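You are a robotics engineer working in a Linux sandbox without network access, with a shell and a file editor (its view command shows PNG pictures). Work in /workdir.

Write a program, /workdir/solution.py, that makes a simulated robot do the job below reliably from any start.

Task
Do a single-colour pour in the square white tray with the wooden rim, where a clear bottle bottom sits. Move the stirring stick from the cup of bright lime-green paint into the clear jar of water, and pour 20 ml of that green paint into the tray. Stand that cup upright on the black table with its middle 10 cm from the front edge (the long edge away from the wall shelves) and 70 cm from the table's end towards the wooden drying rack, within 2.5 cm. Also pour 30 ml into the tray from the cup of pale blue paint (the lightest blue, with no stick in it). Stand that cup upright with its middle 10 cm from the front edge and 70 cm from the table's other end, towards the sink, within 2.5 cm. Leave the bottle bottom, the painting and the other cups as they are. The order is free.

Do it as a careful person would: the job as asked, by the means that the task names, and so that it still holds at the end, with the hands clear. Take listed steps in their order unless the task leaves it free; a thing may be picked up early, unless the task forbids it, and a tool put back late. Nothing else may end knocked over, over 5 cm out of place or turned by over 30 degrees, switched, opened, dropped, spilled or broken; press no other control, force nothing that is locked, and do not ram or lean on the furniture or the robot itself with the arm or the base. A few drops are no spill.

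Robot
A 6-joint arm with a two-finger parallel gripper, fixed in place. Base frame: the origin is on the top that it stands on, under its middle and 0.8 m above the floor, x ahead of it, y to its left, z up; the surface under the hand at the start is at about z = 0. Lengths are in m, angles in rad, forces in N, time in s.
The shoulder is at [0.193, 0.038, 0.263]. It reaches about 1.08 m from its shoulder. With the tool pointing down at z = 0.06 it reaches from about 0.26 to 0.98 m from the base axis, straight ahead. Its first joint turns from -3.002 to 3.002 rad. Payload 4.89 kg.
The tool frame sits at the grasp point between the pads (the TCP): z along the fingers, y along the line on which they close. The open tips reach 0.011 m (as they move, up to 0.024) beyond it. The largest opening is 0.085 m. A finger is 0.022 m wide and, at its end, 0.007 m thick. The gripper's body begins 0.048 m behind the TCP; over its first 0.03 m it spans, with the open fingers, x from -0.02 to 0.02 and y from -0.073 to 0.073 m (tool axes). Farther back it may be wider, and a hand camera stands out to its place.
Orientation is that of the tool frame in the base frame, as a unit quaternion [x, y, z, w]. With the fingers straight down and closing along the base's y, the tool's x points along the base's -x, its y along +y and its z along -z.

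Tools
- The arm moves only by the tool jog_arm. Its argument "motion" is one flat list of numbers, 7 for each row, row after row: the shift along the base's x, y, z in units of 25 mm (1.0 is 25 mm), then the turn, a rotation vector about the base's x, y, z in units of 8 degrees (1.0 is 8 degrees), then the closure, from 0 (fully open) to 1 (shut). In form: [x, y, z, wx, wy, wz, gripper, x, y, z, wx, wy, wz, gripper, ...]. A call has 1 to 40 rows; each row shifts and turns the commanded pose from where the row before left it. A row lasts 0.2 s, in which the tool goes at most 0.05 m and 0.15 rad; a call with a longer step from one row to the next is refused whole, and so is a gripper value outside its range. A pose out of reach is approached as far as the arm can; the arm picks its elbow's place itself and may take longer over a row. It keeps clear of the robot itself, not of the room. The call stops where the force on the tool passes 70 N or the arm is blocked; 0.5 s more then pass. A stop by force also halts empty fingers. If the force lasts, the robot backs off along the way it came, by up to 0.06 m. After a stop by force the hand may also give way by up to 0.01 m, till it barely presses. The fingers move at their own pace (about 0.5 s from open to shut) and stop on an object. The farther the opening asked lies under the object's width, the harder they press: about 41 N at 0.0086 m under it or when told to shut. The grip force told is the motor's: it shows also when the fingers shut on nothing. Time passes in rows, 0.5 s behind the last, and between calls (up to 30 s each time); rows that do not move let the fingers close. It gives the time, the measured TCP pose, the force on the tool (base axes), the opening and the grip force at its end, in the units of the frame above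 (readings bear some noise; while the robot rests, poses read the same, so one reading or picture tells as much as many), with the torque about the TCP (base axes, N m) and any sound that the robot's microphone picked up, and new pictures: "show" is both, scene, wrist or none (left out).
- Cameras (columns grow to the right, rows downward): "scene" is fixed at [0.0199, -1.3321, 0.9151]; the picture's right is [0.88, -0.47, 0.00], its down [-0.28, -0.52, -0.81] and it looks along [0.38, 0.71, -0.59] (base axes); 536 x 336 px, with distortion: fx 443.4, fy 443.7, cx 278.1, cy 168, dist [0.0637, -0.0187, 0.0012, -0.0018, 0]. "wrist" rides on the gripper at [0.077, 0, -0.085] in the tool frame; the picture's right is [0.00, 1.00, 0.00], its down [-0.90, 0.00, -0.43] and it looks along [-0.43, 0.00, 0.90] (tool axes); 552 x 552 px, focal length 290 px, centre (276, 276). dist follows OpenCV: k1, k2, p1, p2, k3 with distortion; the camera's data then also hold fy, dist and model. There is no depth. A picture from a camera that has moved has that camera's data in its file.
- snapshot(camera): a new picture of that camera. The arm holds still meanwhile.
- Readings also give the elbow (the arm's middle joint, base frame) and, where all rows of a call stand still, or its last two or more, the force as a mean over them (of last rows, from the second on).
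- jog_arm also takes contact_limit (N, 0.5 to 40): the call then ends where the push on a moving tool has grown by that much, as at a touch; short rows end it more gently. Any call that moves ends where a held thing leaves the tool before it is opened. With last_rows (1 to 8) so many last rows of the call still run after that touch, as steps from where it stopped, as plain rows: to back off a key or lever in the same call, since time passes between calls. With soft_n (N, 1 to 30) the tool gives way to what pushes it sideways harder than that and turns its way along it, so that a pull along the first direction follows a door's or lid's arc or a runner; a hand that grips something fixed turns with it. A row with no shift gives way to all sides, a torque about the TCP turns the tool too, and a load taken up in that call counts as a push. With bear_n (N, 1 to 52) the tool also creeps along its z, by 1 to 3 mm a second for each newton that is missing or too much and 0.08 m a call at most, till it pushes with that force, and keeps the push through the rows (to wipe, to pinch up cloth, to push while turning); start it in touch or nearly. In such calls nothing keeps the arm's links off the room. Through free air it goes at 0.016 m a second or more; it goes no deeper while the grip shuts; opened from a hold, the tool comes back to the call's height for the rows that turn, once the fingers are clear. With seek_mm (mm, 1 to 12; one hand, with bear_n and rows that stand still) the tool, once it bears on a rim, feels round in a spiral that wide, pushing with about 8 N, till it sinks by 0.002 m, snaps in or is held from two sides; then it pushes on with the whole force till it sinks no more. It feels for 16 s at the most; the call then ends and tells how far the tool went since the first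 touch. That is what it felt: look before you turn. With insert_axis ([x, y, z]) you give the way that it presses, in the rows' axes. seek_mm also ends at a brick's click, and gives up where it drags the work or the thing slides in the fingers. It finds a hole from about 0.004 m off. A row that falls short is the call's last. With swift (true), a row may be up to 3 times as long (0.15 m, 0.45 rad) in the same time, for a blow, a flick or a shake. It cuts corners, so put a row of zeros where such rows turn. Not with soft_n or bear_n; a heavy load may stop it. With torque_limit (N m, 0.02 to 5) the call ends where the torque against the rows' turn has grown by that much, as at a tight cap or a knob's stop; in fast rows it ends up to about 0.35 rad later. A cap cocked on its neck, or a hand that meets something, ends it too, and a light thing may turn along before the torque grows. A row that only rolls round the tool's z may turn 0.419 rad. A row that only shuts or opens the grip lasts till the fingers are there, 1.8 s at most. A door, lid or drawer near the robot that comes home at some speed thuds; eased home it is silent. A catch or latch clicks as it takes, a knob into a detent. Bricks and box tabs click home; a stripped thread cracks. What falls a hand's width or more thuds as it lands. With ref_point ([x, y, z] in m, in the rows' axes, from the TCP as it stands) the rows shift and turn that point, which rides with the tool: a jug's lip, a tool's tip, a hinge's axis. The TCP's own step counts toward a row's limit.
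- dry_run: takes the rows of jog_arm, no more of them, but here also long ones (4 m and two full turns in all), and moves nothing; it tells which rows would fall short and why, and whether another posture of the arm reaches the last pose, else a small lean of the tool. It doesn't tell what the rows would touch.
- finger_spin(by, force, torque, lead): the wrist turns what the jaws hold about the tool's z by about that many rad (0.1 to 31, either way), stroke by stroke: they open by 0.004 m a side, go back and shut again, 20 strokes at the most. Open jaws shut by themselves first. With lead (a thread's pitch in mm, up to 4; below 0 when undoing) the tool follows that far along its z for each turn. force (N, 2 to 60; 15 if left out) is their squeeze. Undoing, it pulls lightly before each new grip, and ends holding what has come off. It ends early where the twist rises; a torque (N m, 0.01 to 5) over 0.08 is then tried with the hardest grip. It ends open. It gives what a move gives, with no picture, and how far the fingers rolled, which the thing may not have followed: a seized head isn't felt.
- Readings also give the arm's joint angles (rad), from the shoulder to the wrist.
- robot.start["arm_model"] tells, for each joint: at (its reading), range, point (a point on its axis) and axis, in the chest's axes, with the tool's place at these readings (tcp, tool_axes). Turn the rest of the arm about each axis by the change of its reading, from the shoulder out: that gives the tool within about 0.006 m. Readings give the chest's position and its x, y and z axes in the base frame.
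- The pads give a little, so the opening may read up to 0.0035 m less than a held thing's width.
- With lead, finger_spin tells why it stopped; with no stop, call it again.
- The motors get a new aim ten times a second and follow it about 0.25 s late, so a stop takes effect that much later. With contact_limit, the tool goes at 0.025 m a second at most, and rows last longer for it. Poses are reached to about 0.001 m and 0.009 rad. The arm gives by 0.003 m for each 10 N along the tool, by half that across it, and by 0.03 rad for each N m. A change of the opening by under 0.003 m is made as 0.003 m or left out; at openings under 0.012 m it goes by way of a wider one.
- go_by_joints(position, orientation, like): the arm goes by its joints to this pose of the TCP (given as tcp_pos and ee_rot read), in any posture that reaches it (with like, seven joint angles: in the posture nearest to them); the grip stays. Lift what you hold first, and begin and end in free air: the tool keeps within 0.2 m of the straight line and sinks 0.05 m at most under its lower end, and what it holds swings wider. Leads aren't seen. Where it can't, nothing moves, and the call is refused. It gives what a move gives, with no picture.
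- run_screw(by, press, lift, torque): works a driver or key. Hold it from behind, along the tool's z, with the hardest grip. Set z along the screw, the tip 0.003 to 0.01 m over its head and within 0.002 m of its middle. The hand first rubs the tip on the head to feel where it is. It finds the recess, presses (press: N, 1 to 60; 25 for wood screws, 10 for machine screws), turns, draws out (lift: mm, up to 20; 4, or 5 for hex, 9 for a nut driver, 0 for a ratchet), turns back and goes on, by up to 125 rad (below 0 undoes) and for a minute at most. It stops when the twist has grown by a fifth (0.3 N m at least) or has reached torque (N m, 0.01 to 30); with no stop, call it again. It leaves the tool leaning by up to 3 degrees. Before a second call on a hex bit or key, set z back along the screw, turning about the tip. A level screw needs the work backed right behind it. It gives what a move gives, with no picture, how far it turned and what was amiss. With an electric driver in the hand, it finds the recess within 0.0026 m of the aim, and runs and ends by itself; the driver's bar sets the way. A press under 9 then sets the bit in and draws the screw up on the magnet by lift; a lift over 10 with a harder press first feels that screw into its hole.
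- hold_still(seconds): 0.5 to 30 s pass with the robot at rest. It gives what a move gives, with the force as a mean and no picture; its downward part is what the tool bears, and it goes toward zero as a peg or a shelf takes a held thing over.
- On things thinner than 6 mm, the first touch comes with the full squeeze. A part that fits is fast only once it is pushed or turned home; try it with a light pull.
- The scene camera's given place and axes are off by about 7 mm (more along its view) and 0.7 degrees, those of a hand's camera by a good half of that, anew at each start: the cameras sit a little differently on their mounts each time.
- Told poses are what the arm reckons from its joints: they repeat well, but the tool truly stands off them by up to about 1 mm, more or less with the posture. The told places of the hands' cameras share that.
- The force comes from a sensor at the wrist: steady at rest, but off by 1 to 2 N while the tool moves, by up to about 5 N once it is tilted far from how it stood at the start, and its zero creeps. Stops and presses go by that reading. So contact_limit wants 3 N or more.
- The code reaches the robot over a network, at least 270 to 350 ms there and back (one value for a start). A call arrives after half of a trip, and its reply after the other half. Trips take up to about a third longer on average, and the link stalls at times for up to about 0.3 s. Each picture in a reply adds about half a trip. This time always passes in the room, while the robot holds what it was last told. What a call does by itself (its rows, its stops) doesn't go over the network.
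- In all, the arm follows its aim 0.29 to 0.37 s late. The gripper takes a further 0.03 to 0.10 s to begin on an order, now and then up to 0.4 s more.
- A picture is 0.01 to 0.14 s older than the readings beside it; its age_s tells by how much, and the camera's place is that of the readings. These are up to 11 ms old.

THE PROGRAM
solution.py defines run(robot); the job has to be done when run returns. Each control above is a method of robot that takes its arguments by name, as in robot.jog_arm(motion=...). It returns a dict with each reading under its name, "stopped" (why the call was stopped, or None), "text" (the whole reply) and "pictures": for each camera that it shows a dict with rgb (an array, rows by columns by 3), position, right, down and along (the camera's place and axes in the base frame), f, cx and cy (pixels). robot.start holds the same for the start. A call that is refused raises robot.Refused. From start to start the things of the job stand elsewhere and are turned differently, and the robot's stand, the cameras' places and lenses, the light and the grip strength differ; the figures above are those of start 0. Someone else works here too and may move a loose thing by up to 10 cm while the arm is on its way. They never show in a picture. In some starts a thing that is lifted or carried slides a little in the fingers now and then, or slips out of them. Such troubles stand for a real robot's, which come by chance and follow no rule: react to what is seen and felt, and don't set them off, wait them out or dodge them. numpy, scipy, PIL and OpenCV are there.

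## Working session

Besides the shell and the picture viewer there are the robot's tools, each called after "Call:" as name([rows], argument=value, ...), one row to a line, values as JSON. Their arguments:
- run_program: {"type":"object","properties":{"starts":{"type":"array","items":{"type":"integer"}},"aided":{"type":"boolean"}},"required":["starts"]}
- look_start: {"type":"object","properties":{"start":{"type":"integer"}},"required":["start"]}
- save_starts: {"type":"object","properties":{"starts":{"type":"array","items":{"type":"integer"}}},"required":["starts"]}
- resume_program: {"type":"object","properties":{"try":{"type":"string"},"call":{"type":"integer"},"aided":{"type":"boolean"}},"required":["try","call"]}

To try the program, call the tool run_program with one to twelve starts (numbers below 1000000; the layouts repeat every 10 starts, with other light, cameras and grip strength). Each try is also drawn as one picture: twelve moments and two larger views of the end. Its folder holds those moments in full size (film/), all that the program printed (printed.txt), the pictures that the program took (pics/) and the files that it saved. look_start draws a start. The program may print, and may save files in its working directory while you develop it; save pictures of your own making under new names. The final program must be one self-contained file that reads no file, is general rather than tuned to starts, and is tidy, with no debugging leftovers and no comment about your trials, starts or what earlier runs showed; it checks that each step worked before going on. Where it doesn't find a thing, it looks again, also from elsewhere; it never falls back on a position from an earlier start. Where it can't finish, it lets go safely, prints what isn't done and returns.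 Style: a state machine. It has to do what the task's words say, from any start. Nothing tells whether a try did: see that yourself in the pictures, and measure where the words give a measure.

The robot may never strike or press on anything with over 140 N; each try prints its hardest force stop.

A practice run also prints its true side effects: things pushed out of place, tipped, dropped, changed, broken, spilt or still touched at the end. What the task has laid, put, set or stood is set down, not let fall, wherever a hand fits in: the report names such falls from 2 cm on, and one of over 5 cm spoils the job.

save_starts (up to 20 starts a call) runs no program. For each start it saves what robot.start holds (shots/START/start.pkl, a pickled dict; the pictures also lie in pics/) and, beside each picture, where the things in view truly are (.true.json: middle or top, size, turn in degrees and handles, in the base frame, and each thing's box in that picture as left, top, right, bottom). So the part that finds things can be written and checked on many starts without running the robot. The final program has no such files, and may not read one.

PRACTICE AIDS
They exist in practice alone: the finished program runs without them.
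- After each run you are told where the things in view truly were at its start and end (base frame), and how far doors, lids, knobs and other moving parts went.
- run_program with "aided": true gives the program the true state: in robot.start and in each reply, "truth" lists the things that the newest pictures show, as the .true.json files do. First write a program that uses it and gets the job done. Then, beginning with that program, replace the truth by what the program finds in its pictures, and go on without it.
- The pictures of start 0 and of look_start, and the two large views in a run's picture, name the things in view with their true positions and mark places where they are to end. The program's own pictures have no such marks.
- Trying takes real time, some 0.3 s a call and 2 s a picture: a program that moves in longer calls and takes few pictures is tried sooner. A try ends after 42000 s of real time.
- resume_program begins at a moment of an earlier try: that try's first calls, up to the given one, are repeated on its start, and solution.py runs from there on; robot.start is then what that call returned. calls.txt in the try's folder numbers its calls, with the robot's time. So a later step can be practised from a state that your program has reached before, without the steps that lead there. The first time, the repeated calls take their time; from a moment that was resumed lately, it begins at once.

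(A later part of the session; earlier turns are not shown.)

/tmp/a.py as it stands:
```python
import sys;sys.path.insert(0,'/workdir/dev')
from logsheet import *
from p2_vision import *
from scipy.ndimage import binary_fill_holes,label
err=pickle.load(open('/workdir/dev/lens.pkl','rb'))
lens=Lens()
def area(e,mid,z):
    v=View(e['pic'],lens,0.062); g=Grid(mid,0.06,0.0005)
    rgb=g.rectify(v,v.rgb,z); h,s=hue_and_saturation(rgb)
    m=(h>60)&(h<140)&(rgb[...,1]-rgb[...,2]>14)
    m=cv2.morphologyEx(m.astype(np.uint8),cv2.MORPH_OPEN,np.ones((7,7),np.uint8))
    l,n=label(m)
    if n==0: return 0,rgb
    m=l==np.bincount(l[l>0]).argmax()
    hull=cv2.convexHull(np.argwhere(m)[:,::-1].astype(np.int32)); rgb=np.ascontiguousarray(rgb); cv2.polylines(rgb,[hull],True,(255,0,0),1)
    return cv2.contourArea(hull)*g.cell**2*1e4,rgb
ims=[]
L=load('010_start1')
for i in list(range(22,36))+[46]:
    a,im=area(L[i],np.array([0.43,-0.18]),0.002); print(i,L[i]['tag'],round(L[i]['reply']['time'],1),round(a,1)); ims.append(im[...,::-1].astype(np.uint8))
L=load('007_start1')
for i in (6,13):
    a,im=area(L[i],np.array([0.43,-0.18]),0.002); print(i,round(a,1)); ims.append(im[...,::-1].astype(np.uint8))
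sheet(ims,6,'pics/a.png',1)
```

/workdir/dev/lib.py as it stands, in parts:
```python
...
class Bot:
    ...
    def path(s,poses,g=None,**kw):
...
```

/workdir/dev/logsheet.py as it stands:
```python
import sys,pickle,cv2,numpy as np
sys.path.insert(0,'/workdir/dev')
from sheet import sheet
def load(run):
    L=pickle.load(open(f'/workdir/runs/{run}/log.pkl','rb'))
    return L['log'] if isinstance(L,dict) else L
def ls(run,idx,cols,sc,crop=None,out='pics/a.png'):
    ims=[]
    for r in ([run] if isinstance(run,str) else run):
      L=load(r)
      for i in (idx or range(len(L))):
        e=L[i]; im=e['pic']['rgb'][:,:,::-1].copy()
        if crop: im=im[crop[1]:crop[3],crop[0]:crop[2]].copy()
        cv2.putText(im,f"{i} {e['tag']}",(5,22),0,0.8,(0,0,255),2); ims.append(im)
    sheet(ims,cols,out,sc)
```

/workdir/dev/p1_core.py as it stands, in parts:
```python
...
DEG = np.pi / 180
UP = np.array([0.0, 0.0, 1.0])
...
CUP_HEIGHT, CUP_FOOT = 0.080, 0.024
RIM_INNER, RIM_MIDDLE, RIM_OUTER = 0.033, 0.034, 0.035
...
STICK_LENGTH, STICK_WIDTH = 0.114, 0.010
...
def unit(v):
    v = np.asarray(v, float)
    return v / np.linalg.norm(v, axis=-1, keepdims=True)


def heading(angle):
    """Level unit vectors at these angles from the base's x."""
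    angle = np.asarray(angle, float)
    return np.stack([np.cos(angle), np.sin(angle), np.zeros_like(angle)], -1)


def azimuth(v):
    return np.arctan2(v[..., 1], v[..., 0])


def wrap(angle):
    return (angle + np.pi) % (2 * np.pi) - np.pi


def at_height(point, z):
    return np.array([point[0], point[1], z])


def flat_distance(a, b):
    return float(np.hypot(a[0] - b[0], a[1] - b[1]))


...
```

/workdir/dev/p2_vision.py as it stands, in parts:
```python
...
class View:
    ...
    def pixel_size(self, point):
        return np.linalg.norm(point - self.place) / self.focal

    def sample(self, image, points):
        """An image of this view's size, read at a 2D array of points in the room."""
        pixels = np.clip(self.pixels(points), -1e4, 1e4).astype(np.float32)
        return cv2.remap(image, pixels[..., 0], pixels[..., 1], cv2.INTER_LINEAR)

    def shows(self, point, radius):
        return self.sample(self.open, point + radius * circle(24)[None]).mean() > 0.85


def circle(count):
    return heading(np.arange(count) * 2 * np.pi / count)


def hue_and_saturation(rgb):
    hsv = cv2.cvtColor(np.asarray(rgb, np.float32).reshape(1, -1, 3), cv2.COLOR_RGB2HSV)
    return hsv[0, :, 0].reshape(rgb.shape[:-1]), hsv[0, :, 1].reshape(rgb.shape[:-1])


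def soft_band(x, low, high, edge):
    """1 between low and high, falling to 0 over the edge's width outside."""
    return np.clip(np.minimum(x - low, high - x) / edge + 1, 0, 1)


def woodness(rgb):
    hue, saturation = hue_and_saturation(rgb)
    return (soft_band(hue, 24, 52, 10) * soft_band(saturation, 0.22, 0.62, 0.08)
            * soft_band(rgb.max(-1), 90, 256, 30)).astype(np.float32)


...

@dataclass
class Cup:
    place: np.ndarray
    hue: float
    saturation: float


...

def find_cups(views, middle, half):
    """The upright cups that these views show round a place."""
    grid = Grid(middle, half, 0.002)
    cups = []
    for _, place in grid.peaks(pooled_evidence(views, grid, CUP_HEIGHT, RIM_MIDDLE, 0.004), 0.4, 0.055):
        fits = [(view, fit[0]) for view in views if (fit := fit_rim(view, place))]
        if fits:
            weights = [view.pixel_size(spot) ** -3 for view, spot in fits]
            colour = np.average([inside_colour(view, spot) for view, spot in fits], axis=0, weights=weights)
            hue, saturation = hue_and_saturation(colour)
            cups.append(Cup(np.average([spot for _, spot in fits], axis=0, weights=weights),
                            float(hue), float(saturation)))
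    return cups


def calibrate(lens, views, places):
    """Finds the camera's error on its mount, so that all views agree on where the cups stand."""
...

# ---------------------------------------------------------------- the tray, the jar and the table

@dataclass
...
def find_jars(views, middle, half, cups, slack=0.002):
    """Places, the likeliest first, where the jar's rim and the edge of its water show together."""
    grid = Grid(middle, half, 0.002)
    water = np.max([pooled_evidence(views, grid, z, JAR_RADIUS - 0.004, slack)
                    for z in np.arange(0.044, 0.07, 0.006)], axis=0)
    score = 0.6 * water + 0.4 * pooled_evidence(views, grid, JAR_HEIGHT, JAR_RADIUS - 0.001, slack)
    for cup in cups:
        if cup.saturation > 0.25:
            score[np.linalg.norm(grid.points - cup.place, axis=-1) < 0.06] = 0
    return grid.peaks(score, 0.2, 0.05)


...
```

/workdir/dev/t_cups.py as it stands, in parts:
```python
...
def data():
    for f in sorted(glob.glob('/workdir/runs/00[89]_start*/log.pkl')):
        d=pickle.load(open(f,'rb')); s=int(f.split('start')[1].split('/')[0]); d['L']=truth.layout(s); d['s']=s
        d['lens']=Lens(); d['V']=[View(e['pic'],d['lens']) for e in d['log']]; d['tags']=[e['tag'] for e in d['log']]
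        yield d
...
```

View /workdir/pics/a.png

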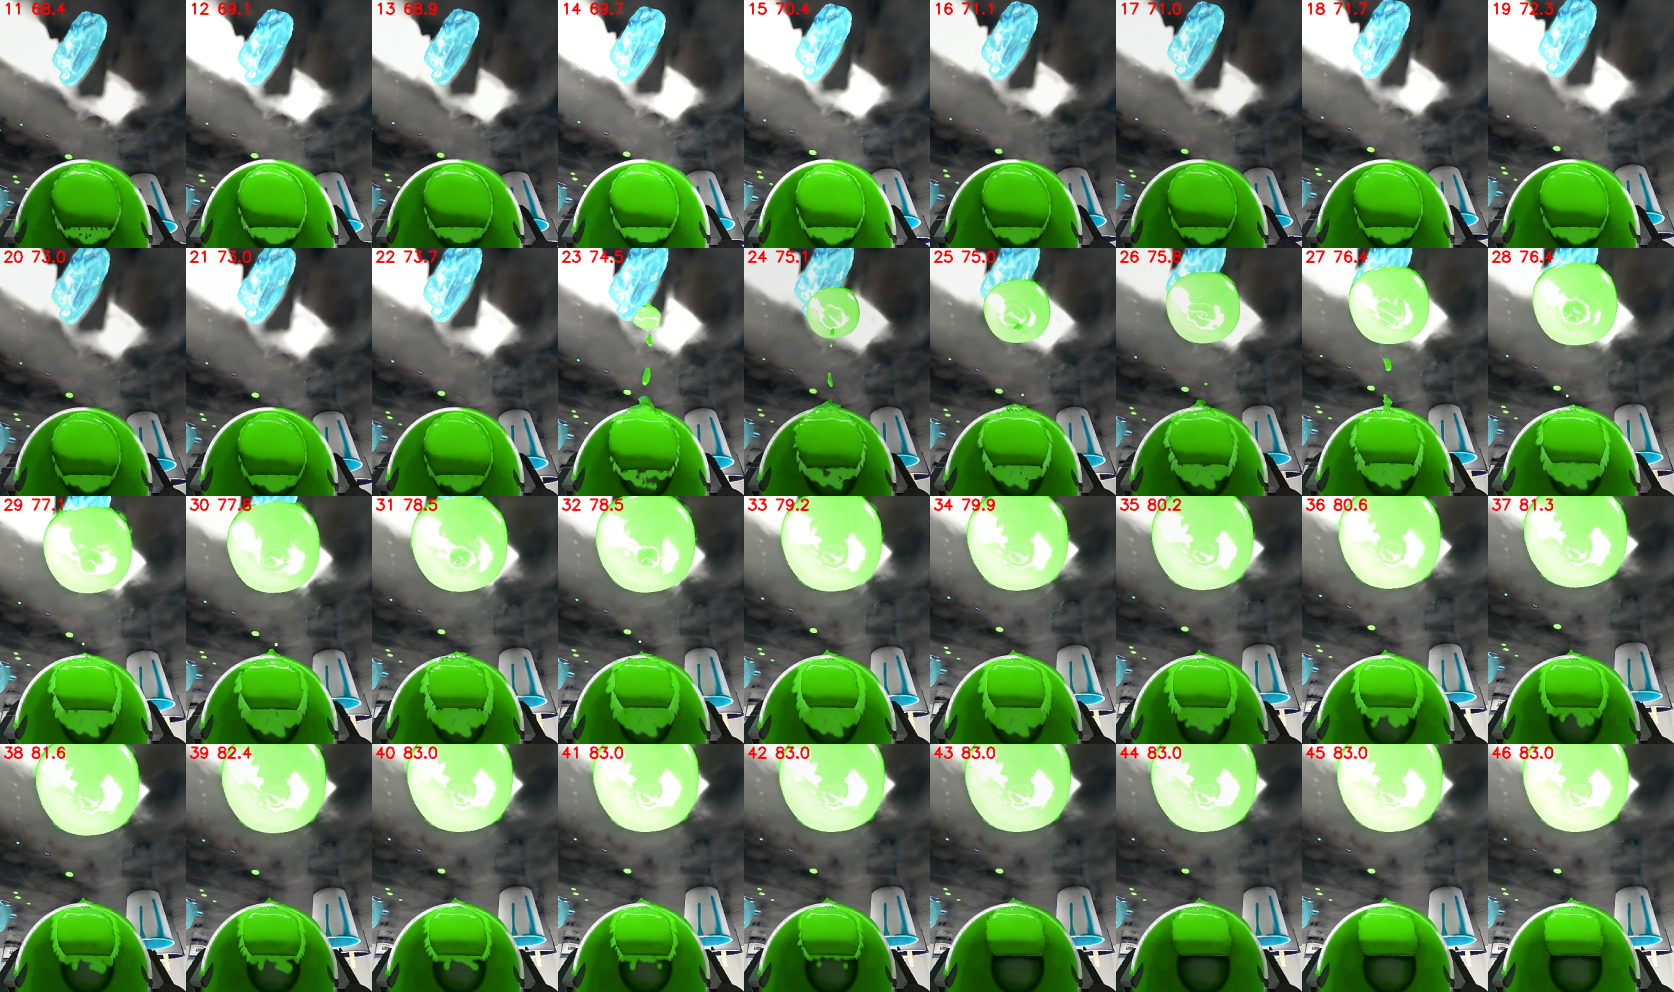

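```bash
cd /workdir; sed -i "s/\['reply'\]\['time'\]/['state']['time']/" /tmp/a.py; python /tmp/a.py
```

```text
22 73.7 114.0 0
23 74.5 115.7 4.7
24 75.1 117.5 16.7
25 75.0 119.2 25.7
26 75.8 121.0 31.2
27 76.4 122.8 36.0
28 76.4 124.6 39.8
29 77.1 126.3 44.1
30 77.8 128.1 46.3
31 78.5 129.8 49.4
32 78.5 131.6 52.2
33 79.2 133.3 52.6
34 79.9 135.1 52.6
35 80.2 136.8 52.3
46 83.0 159.6 50.1
6 52.4
13 57.7
```

```bash
cd /workdir
python - <<'E'
import re
s=open('dev/p2_vision.py').read()
s=s.replace('''@dataclass
class Cup:
    place: np.ndarray
    hue: float
    saturation: float
''','''@dataclass(eq=False)
class Cup:
    place: np.ndarray
    hue: float
    saturation: float
    whiteness: float            # of its rim
    stick: object = None
    bare: bool = False          # known to hold no stick
''')
s=s.replace('''def find_cups(views, middle, half):''','''def rim_whiteness(view, place):
    radii = np.linspace(RIM_INNER - 0.001, RIM_OUTER + 0.001, 5)[:, None, None]
    return np.percentile(view.sample(view.rgb.min(2), at_height(place, CUP_HEIGHT) + radii * circle(36)).max(0), 30)


def find_cups(views, middle, half):''')
s=s.replace('''            hue, saturation = hue_and_saturation(colour)
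            cups.append(Cup(np.average([spot for _, spot in fits], axis=0, weights=weights),
                            float(hue), float(saturation)))
    return cups
''','''            hue, saturation = hue_and_saturation(colour)
            whiteness = np.median([rim_whiteness(view, spot) for view, spot in fits])
            if whiteness > 105 and np.isfinite(hue):
                cups.append(Cup(np.average([spot for _, spot in fits], axis=0, weights=weights),
                                float(hue), float(saturation), float(whiteness)))
    return cups
''')
s=s.replace('''# ---------------------------------------------------------------- the tray, the jar and the table
''','''# ---------------------------------------------------------------- sticks

@dataclass
class Stick:
    """A stirring stick: its bare end, the way from there to its painted end, and how sure that is."""
    top: np.ndarray
    down: np.ndarray
    score: float = 0.0

    @property
    def foot(self):
        return self.top + STICK_LENGTH * self.down


def greenness(rgb):
    hue, saturation = hue_and_saturation(rgb)
    return (soft_band(hue, 80, 135, 15) * soft_band(saturation, 0.4, 1, 0.2)
            * soft_band(rgb.max(-1), 50, 256, 25)).astype(np.float32)


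def line_contrast(view, image, tops, downs, stations):
    """For each stick: an image's mean at these distances from its top, less its mean beside them."""
    points = tops[:, None] + np.array(stations)[:, None] * downs[:, None]
    across = unit(np.cross(downs, tops - view.place))[:, None] * 0.9 * STICK_WIDTH
    blurred = cv2.GaussianBlur(image * view.open, (0, 0), max(0.6, 0.002 / view.pixel_size(tops.mean(0))))
    on, left, right = (view.sample(blurred, points + side * across).mean(1) for side in (0, -1, 1))
    return on - (left + right) / 2


def best_stick(views, tops, downs, bare=1.0, painted=0.0):
    """The candidate whose bare end and green length, weighed as given, the views bear out best."""
    score = 0
    for view in views:
        if bare:
            wood = woodness(view.rgb)
            score += bare * (line_contrast(view, wood, tops, downs, [0.004, 0.008, 0.012, 0.016, 0.020])
                             - 0.4 * line_contrast(view, wood, tops, downs, [-0.004]))
        if painted:
            green = greenness(view.rgb)
            score += painted * (line_contrast(view, green, tops, downs, np.linspace(0.04, 0.11, 12))
                                - 0.2 * line_contrast(view, green, tops, downs, [STICK_LENGTH + 0.005]))
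    best = np.argmax(score)
    return Stick(tops[best], downs[best], float(score[best]) / len(views) / (bare + painted))


def combinations(*ranges):
    return [part.ravel() for part in np.meshgrid(*ranges)]


def stick_in_cup(views, place):
    """The stick that leans on the rim of the cup at this place, or None."""
    views = [view for view in views if view.shows(at_height(place, CUP_HEIGHT), RIM_OUTER)]
    if not views:
        return None
    side, lean, skew = combinations(np.arange(0, 360, 3) * DEG, np.arange(16, 40, 2) * DEG,
                                    np.arange(-20, 21, 10) * DEG)
    up = heading(side + skew) * np.sin(lean)[:, None] + UP * np.cos(lean)[:, None]
    above_rim = STICK_LENGTH - (CUP_HEIGHT - 0.003) / np.cos(lean)
    tops = at_height(place, CUP_HEIGHT) + (RIM_INNER - 0.002) * heading(side) + up * above_rim[:, None]
    stick = best_stick(views, tops, -up)
    return stick if stick.score > 0.2 else None


# ---------------------------------------------------------------- the tray, the jar and the table
''')
s=s.replace('''    for cup in cups:
        if cup.saturation > 0.25:
            score[np.linalg.norm(grid.points - cup.place, axis=-1) < 0.06] = 0
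''','''    for cup in cups:
        if cup.whiteness > 0.8 * np.median([other.whiteness for other in cups]):
            score[np.linalg.norm(grid.points - cup.place, axis=-1) < 0.06] = 0
''')
open('dev/p2_vision.py','w').write(s)
E
cat > dev/t_stick.py <<'E'
import sys;sys.path.insert(0,'/workdir/dev')
from t_cups import *
err=pickle.load(open('/workdir/dev/lens.pkl','rb'))
for d in data():
    L,V,lens=d['L'],d['V'],d['lens']; lens.error=err[d['s']]
    G=[v for v,t in zip(V,d['tags']) if t=='green']; P=[v for v,t in zip(V,d['tags']) if t=='pale']
    T={t['name']:t for e in d['log'] for t in e['truth']}
    if d['s']==0: print(T['green stirring stick'])
    def show(s,c,name):
        if s is None: return 'None'
        t=T.get(name); m=s.top+s.down*.057
        return f"sc{s.score:.2f} lean{np.arccos(-s.down[2])/DEG:.0f} az{wrap(azimuth(-s.down)-L['stick_az'])/DEG:.0f} side{wrap(azimuth(s.top-c)-L['stick_az'])/DEG:.0f} z{s.top[2]*1000:.0f} r{flat_distance(s.top,c)*1000:.0f}"
    t=time.time()
    print(d['s'],'|'.join(show(stick_in_cup(vs,L['green']),L['green'],'green stirring stick') for vs in (G,G[:2],G[1:],G[::2])),f'{time.time()-t:.2f}')
    print('      ',[(k,show(stick_in_cup(P,L[k]),L[k],'')) for k in ('pale','blue','teal','white')])
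    cups=find_cups(V[:5],np.array([0.6,-0.25]),0.7)
    print('       jar',[(round(s,2),round(flat_distance(p,L['jar'])*1000)) for s,p in find_jars(V[:5],np.array([0.6,-0.25]),0.7,cups,0.004)[:3]])
E
python dev/t_stick.py
```

```text
{'name': 'green stirring stick', 'centre': [0.569, -0.156, 0.053], 'size': [0.002, 0.01, 0.114], 'yaw': -60.0, 'tilt': 32, 'foot_top_z': [0.004, 0.102]}
0 sc0.70 lean28 az3 side3 z104 r44|sc0.74 lean28 az-14 side0 z104 r43|sc0.69 lean28 az3 side3 z104 r44|sc0.69 lean30 az-4 side3 z102 r43 0.25
       [('pale', 'None'), ('blue', 'sc0.67 lean16 az77 side62 z113 r40'), ('teal', 'sc0.96 lean30 az31 side24 z102 r43'), ('white', 'sc0.61 lean20 az-40 side-55 z110 r41')]
       jar [(0.67, 4), (0.35, 669), (0.33, 600)]
9 sc0.72 lean30 az-4 side3 z102 r43|sc0.71 lean30 az-11 side3 z102 r43|sc0.74 lean28 az-4 side3 z104 r43|sc0.73 lean30 az-14 side0 z102 r43 0.22
       [('pale', 'None'), ('blue', 'sc0.67 lean18 az50 side58 z111 r41'), ('teal', 'sc0.94 lean30 az31 side24 z102 r43'), ('white', 'sc0.66 lean18 az-60 side-60 z111 r41')]
       jar [(0.47, 6), (0.37, 1041), (0.33, 982)]
11 sc0.74 lean30 az-4 side3 z102 r43|sc0.76 lean30 az3 side3 z102 r44|sc0.73 lean30 az-14 side0 z102 r43|sc0.74 lean30 az-4 side3 z102 r43 0.21
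       [('pale', 'None'), ('blue', 'sc0.77 lean18 az77 side62 z111 r41'), ('teal', 'sc0.97 lean30 az24 side24 z102 r44'), ('white', 'sc0.68 lean18 az-43 side-58 z111 r41')]
       jar [(0.69, 5), (0.35, 516), (0.33, 604)]
19 sc0.61 lean28 az-4 side3 z104 r43|sc0.59 lean30 az-4 side3 z102 r43|sc0.69 lean28 az3 side3 z104 r44|sc0.59 lean28 az3 side3 z104 r44 0.22
       [('pale', 'None'), ('blue', 'sc0.54 lean20 az67 side60 z110 r42'), ('teal', 'sc0.91 lean30 az14 side21 z102 r43'), ('white', 'sc0.34 lean18 az-57 side-57 z111 r41')]
       jar [(0.62, 636), (0.48, 692), (0.46, 7)]
2 sc0.59 lean30 az-14 side0 z102 r43|sc0.71 lean30 az3 side3 z102 r44|sc0.53 lean30 az-14 side0 z102 r43|sc0.55 lean30 az-4 side3 z102 r43 0.22
       [('pale', 'None'), ('blue', 'sc0.71 lean16 az77 side62 z113 r40'), ('teal', 'sc0.75 lean30 az24 side24 z102 r44'), ('white', 'sc0.63 lean18 az-60 side-60 z111 r41')]
       jar [(0.68, 2), (0.36, 509), (0.34, 560)]
3 sc0.63 lean30 az-4 side3 z102 r43|sc0.70 lean30 az-4 side3 z102 r43|sc0.60 lean30 az-14 side0 z102 r43|sc0.62 lean30 az-11 side3 z102 r43 0.21
       [('pale', 'None'), ('blue', 'sc0.63 lean16 az77 side62 z113 r40'), ('teal', 'sc0.89 lean30 az31 side24 z102 r43'), ('white', 'sc0.50 lean18 az-53 side-61 z111 r41')]
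       jar [(0.59, 3), (0.4, 579), (0.37, 661)]
4 sc0.68 lean30 az-4 side3 z102 r43|sc0.72 lean30 az3 side3 z102 r44|sc0.67 lean28 az3 side3 z104 r44|sc0.67 lean30 az-4 side3 z102 r43 0.21
       [('pale', 'None'), ('blue', 'sc0.60 lean16 az77 side62 z113 r40'), ('teal', 'sc0.95 lean32 az31 side24 z100 r43'), ('white', 'sc0.57 lean20 az-50 side-57 z110 r42')]
       jar [(0.56, 6), (0.36, 610), (0.35, 676)]
5 sc0.67 lean26 az-7 side0 z105 r43|sc0.71 lean28 az-7 side0 z104 r43|sc0.67 lean24 az17 side3 z107 r43|sc0.67 lean28 az-14 side0 z104 r43 0.20
       [('pale', 'None'), ('blue', 'sc0.69 lean16 az77 side62 z113 r40'), ('teal', 'sc0.94 lean30 az31 side24 z102 r43'), ('white', 'sc0.69 lean20 az-43 side-58 z110 r41')]
       jar [(0.58, 5), (0.4, 580), (0.37, 630)]
6 sc0.57 lean28 az-14 side0 z104 r43|sc0.64 lean28 az-14 side0 z104 r43|sc0.53 lean28 az-14 side0 z104 r43|sc0.55 lean30 az-11 side3 z102 r43 0.21
       [('pale', 'None'), ('blue', 'sc0.61 lean18 az77 side62 z111 r41'), ('teal', 'sc0.93 lean30 az24 side24 z102 r44'), ('white', 'sc0.50 lean18 az-74 side-59 z111 r41')]
       jar [(0.59, 4), (0.41, 649), (0.37, 730)]
7 sc0.70 lean30 az-4 side3 z102 r43|sc0.74 lean30 az-4 side3 z102 r43|sc0.69 lean28 az-14 side0 z104 r43|sc0.69 lean30 az-11 side3 z102 r43 0.22
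       [('pale', 'None'), ('blue', 'sc0.77 lean18 az77 side62 z111 r41'), ('teal', 'sc0.96 lean30 az24 side24 z102 r44'), ('white', 'sc0.62 lean18 az-74 side-59 z111 r41')]
       jar [(0.52, 3), (0.36, 639), (0.34, 695)]
8 sc0.60 lean32 az-14 side0 z100 r43|sc0.64 lean32 az-14 side0 z100 r43|sc0.56 lean30 az-14 side0 z102 r43|sc0.60 lean32 az-11 side3 z100 r43 0.21
       [('pale', 'None'), ('blue', 'sc0.49 lean16 az43 side58 z113 r40'), ('teal', 'sc0.64 lean32 az24 side24 z100 r43'), ('white', 'sc0.55 lean20 az-46 side-61 z110 r41')]
       jar [(0.59, 3), (0.57, 213), (0.42, 633)]
```

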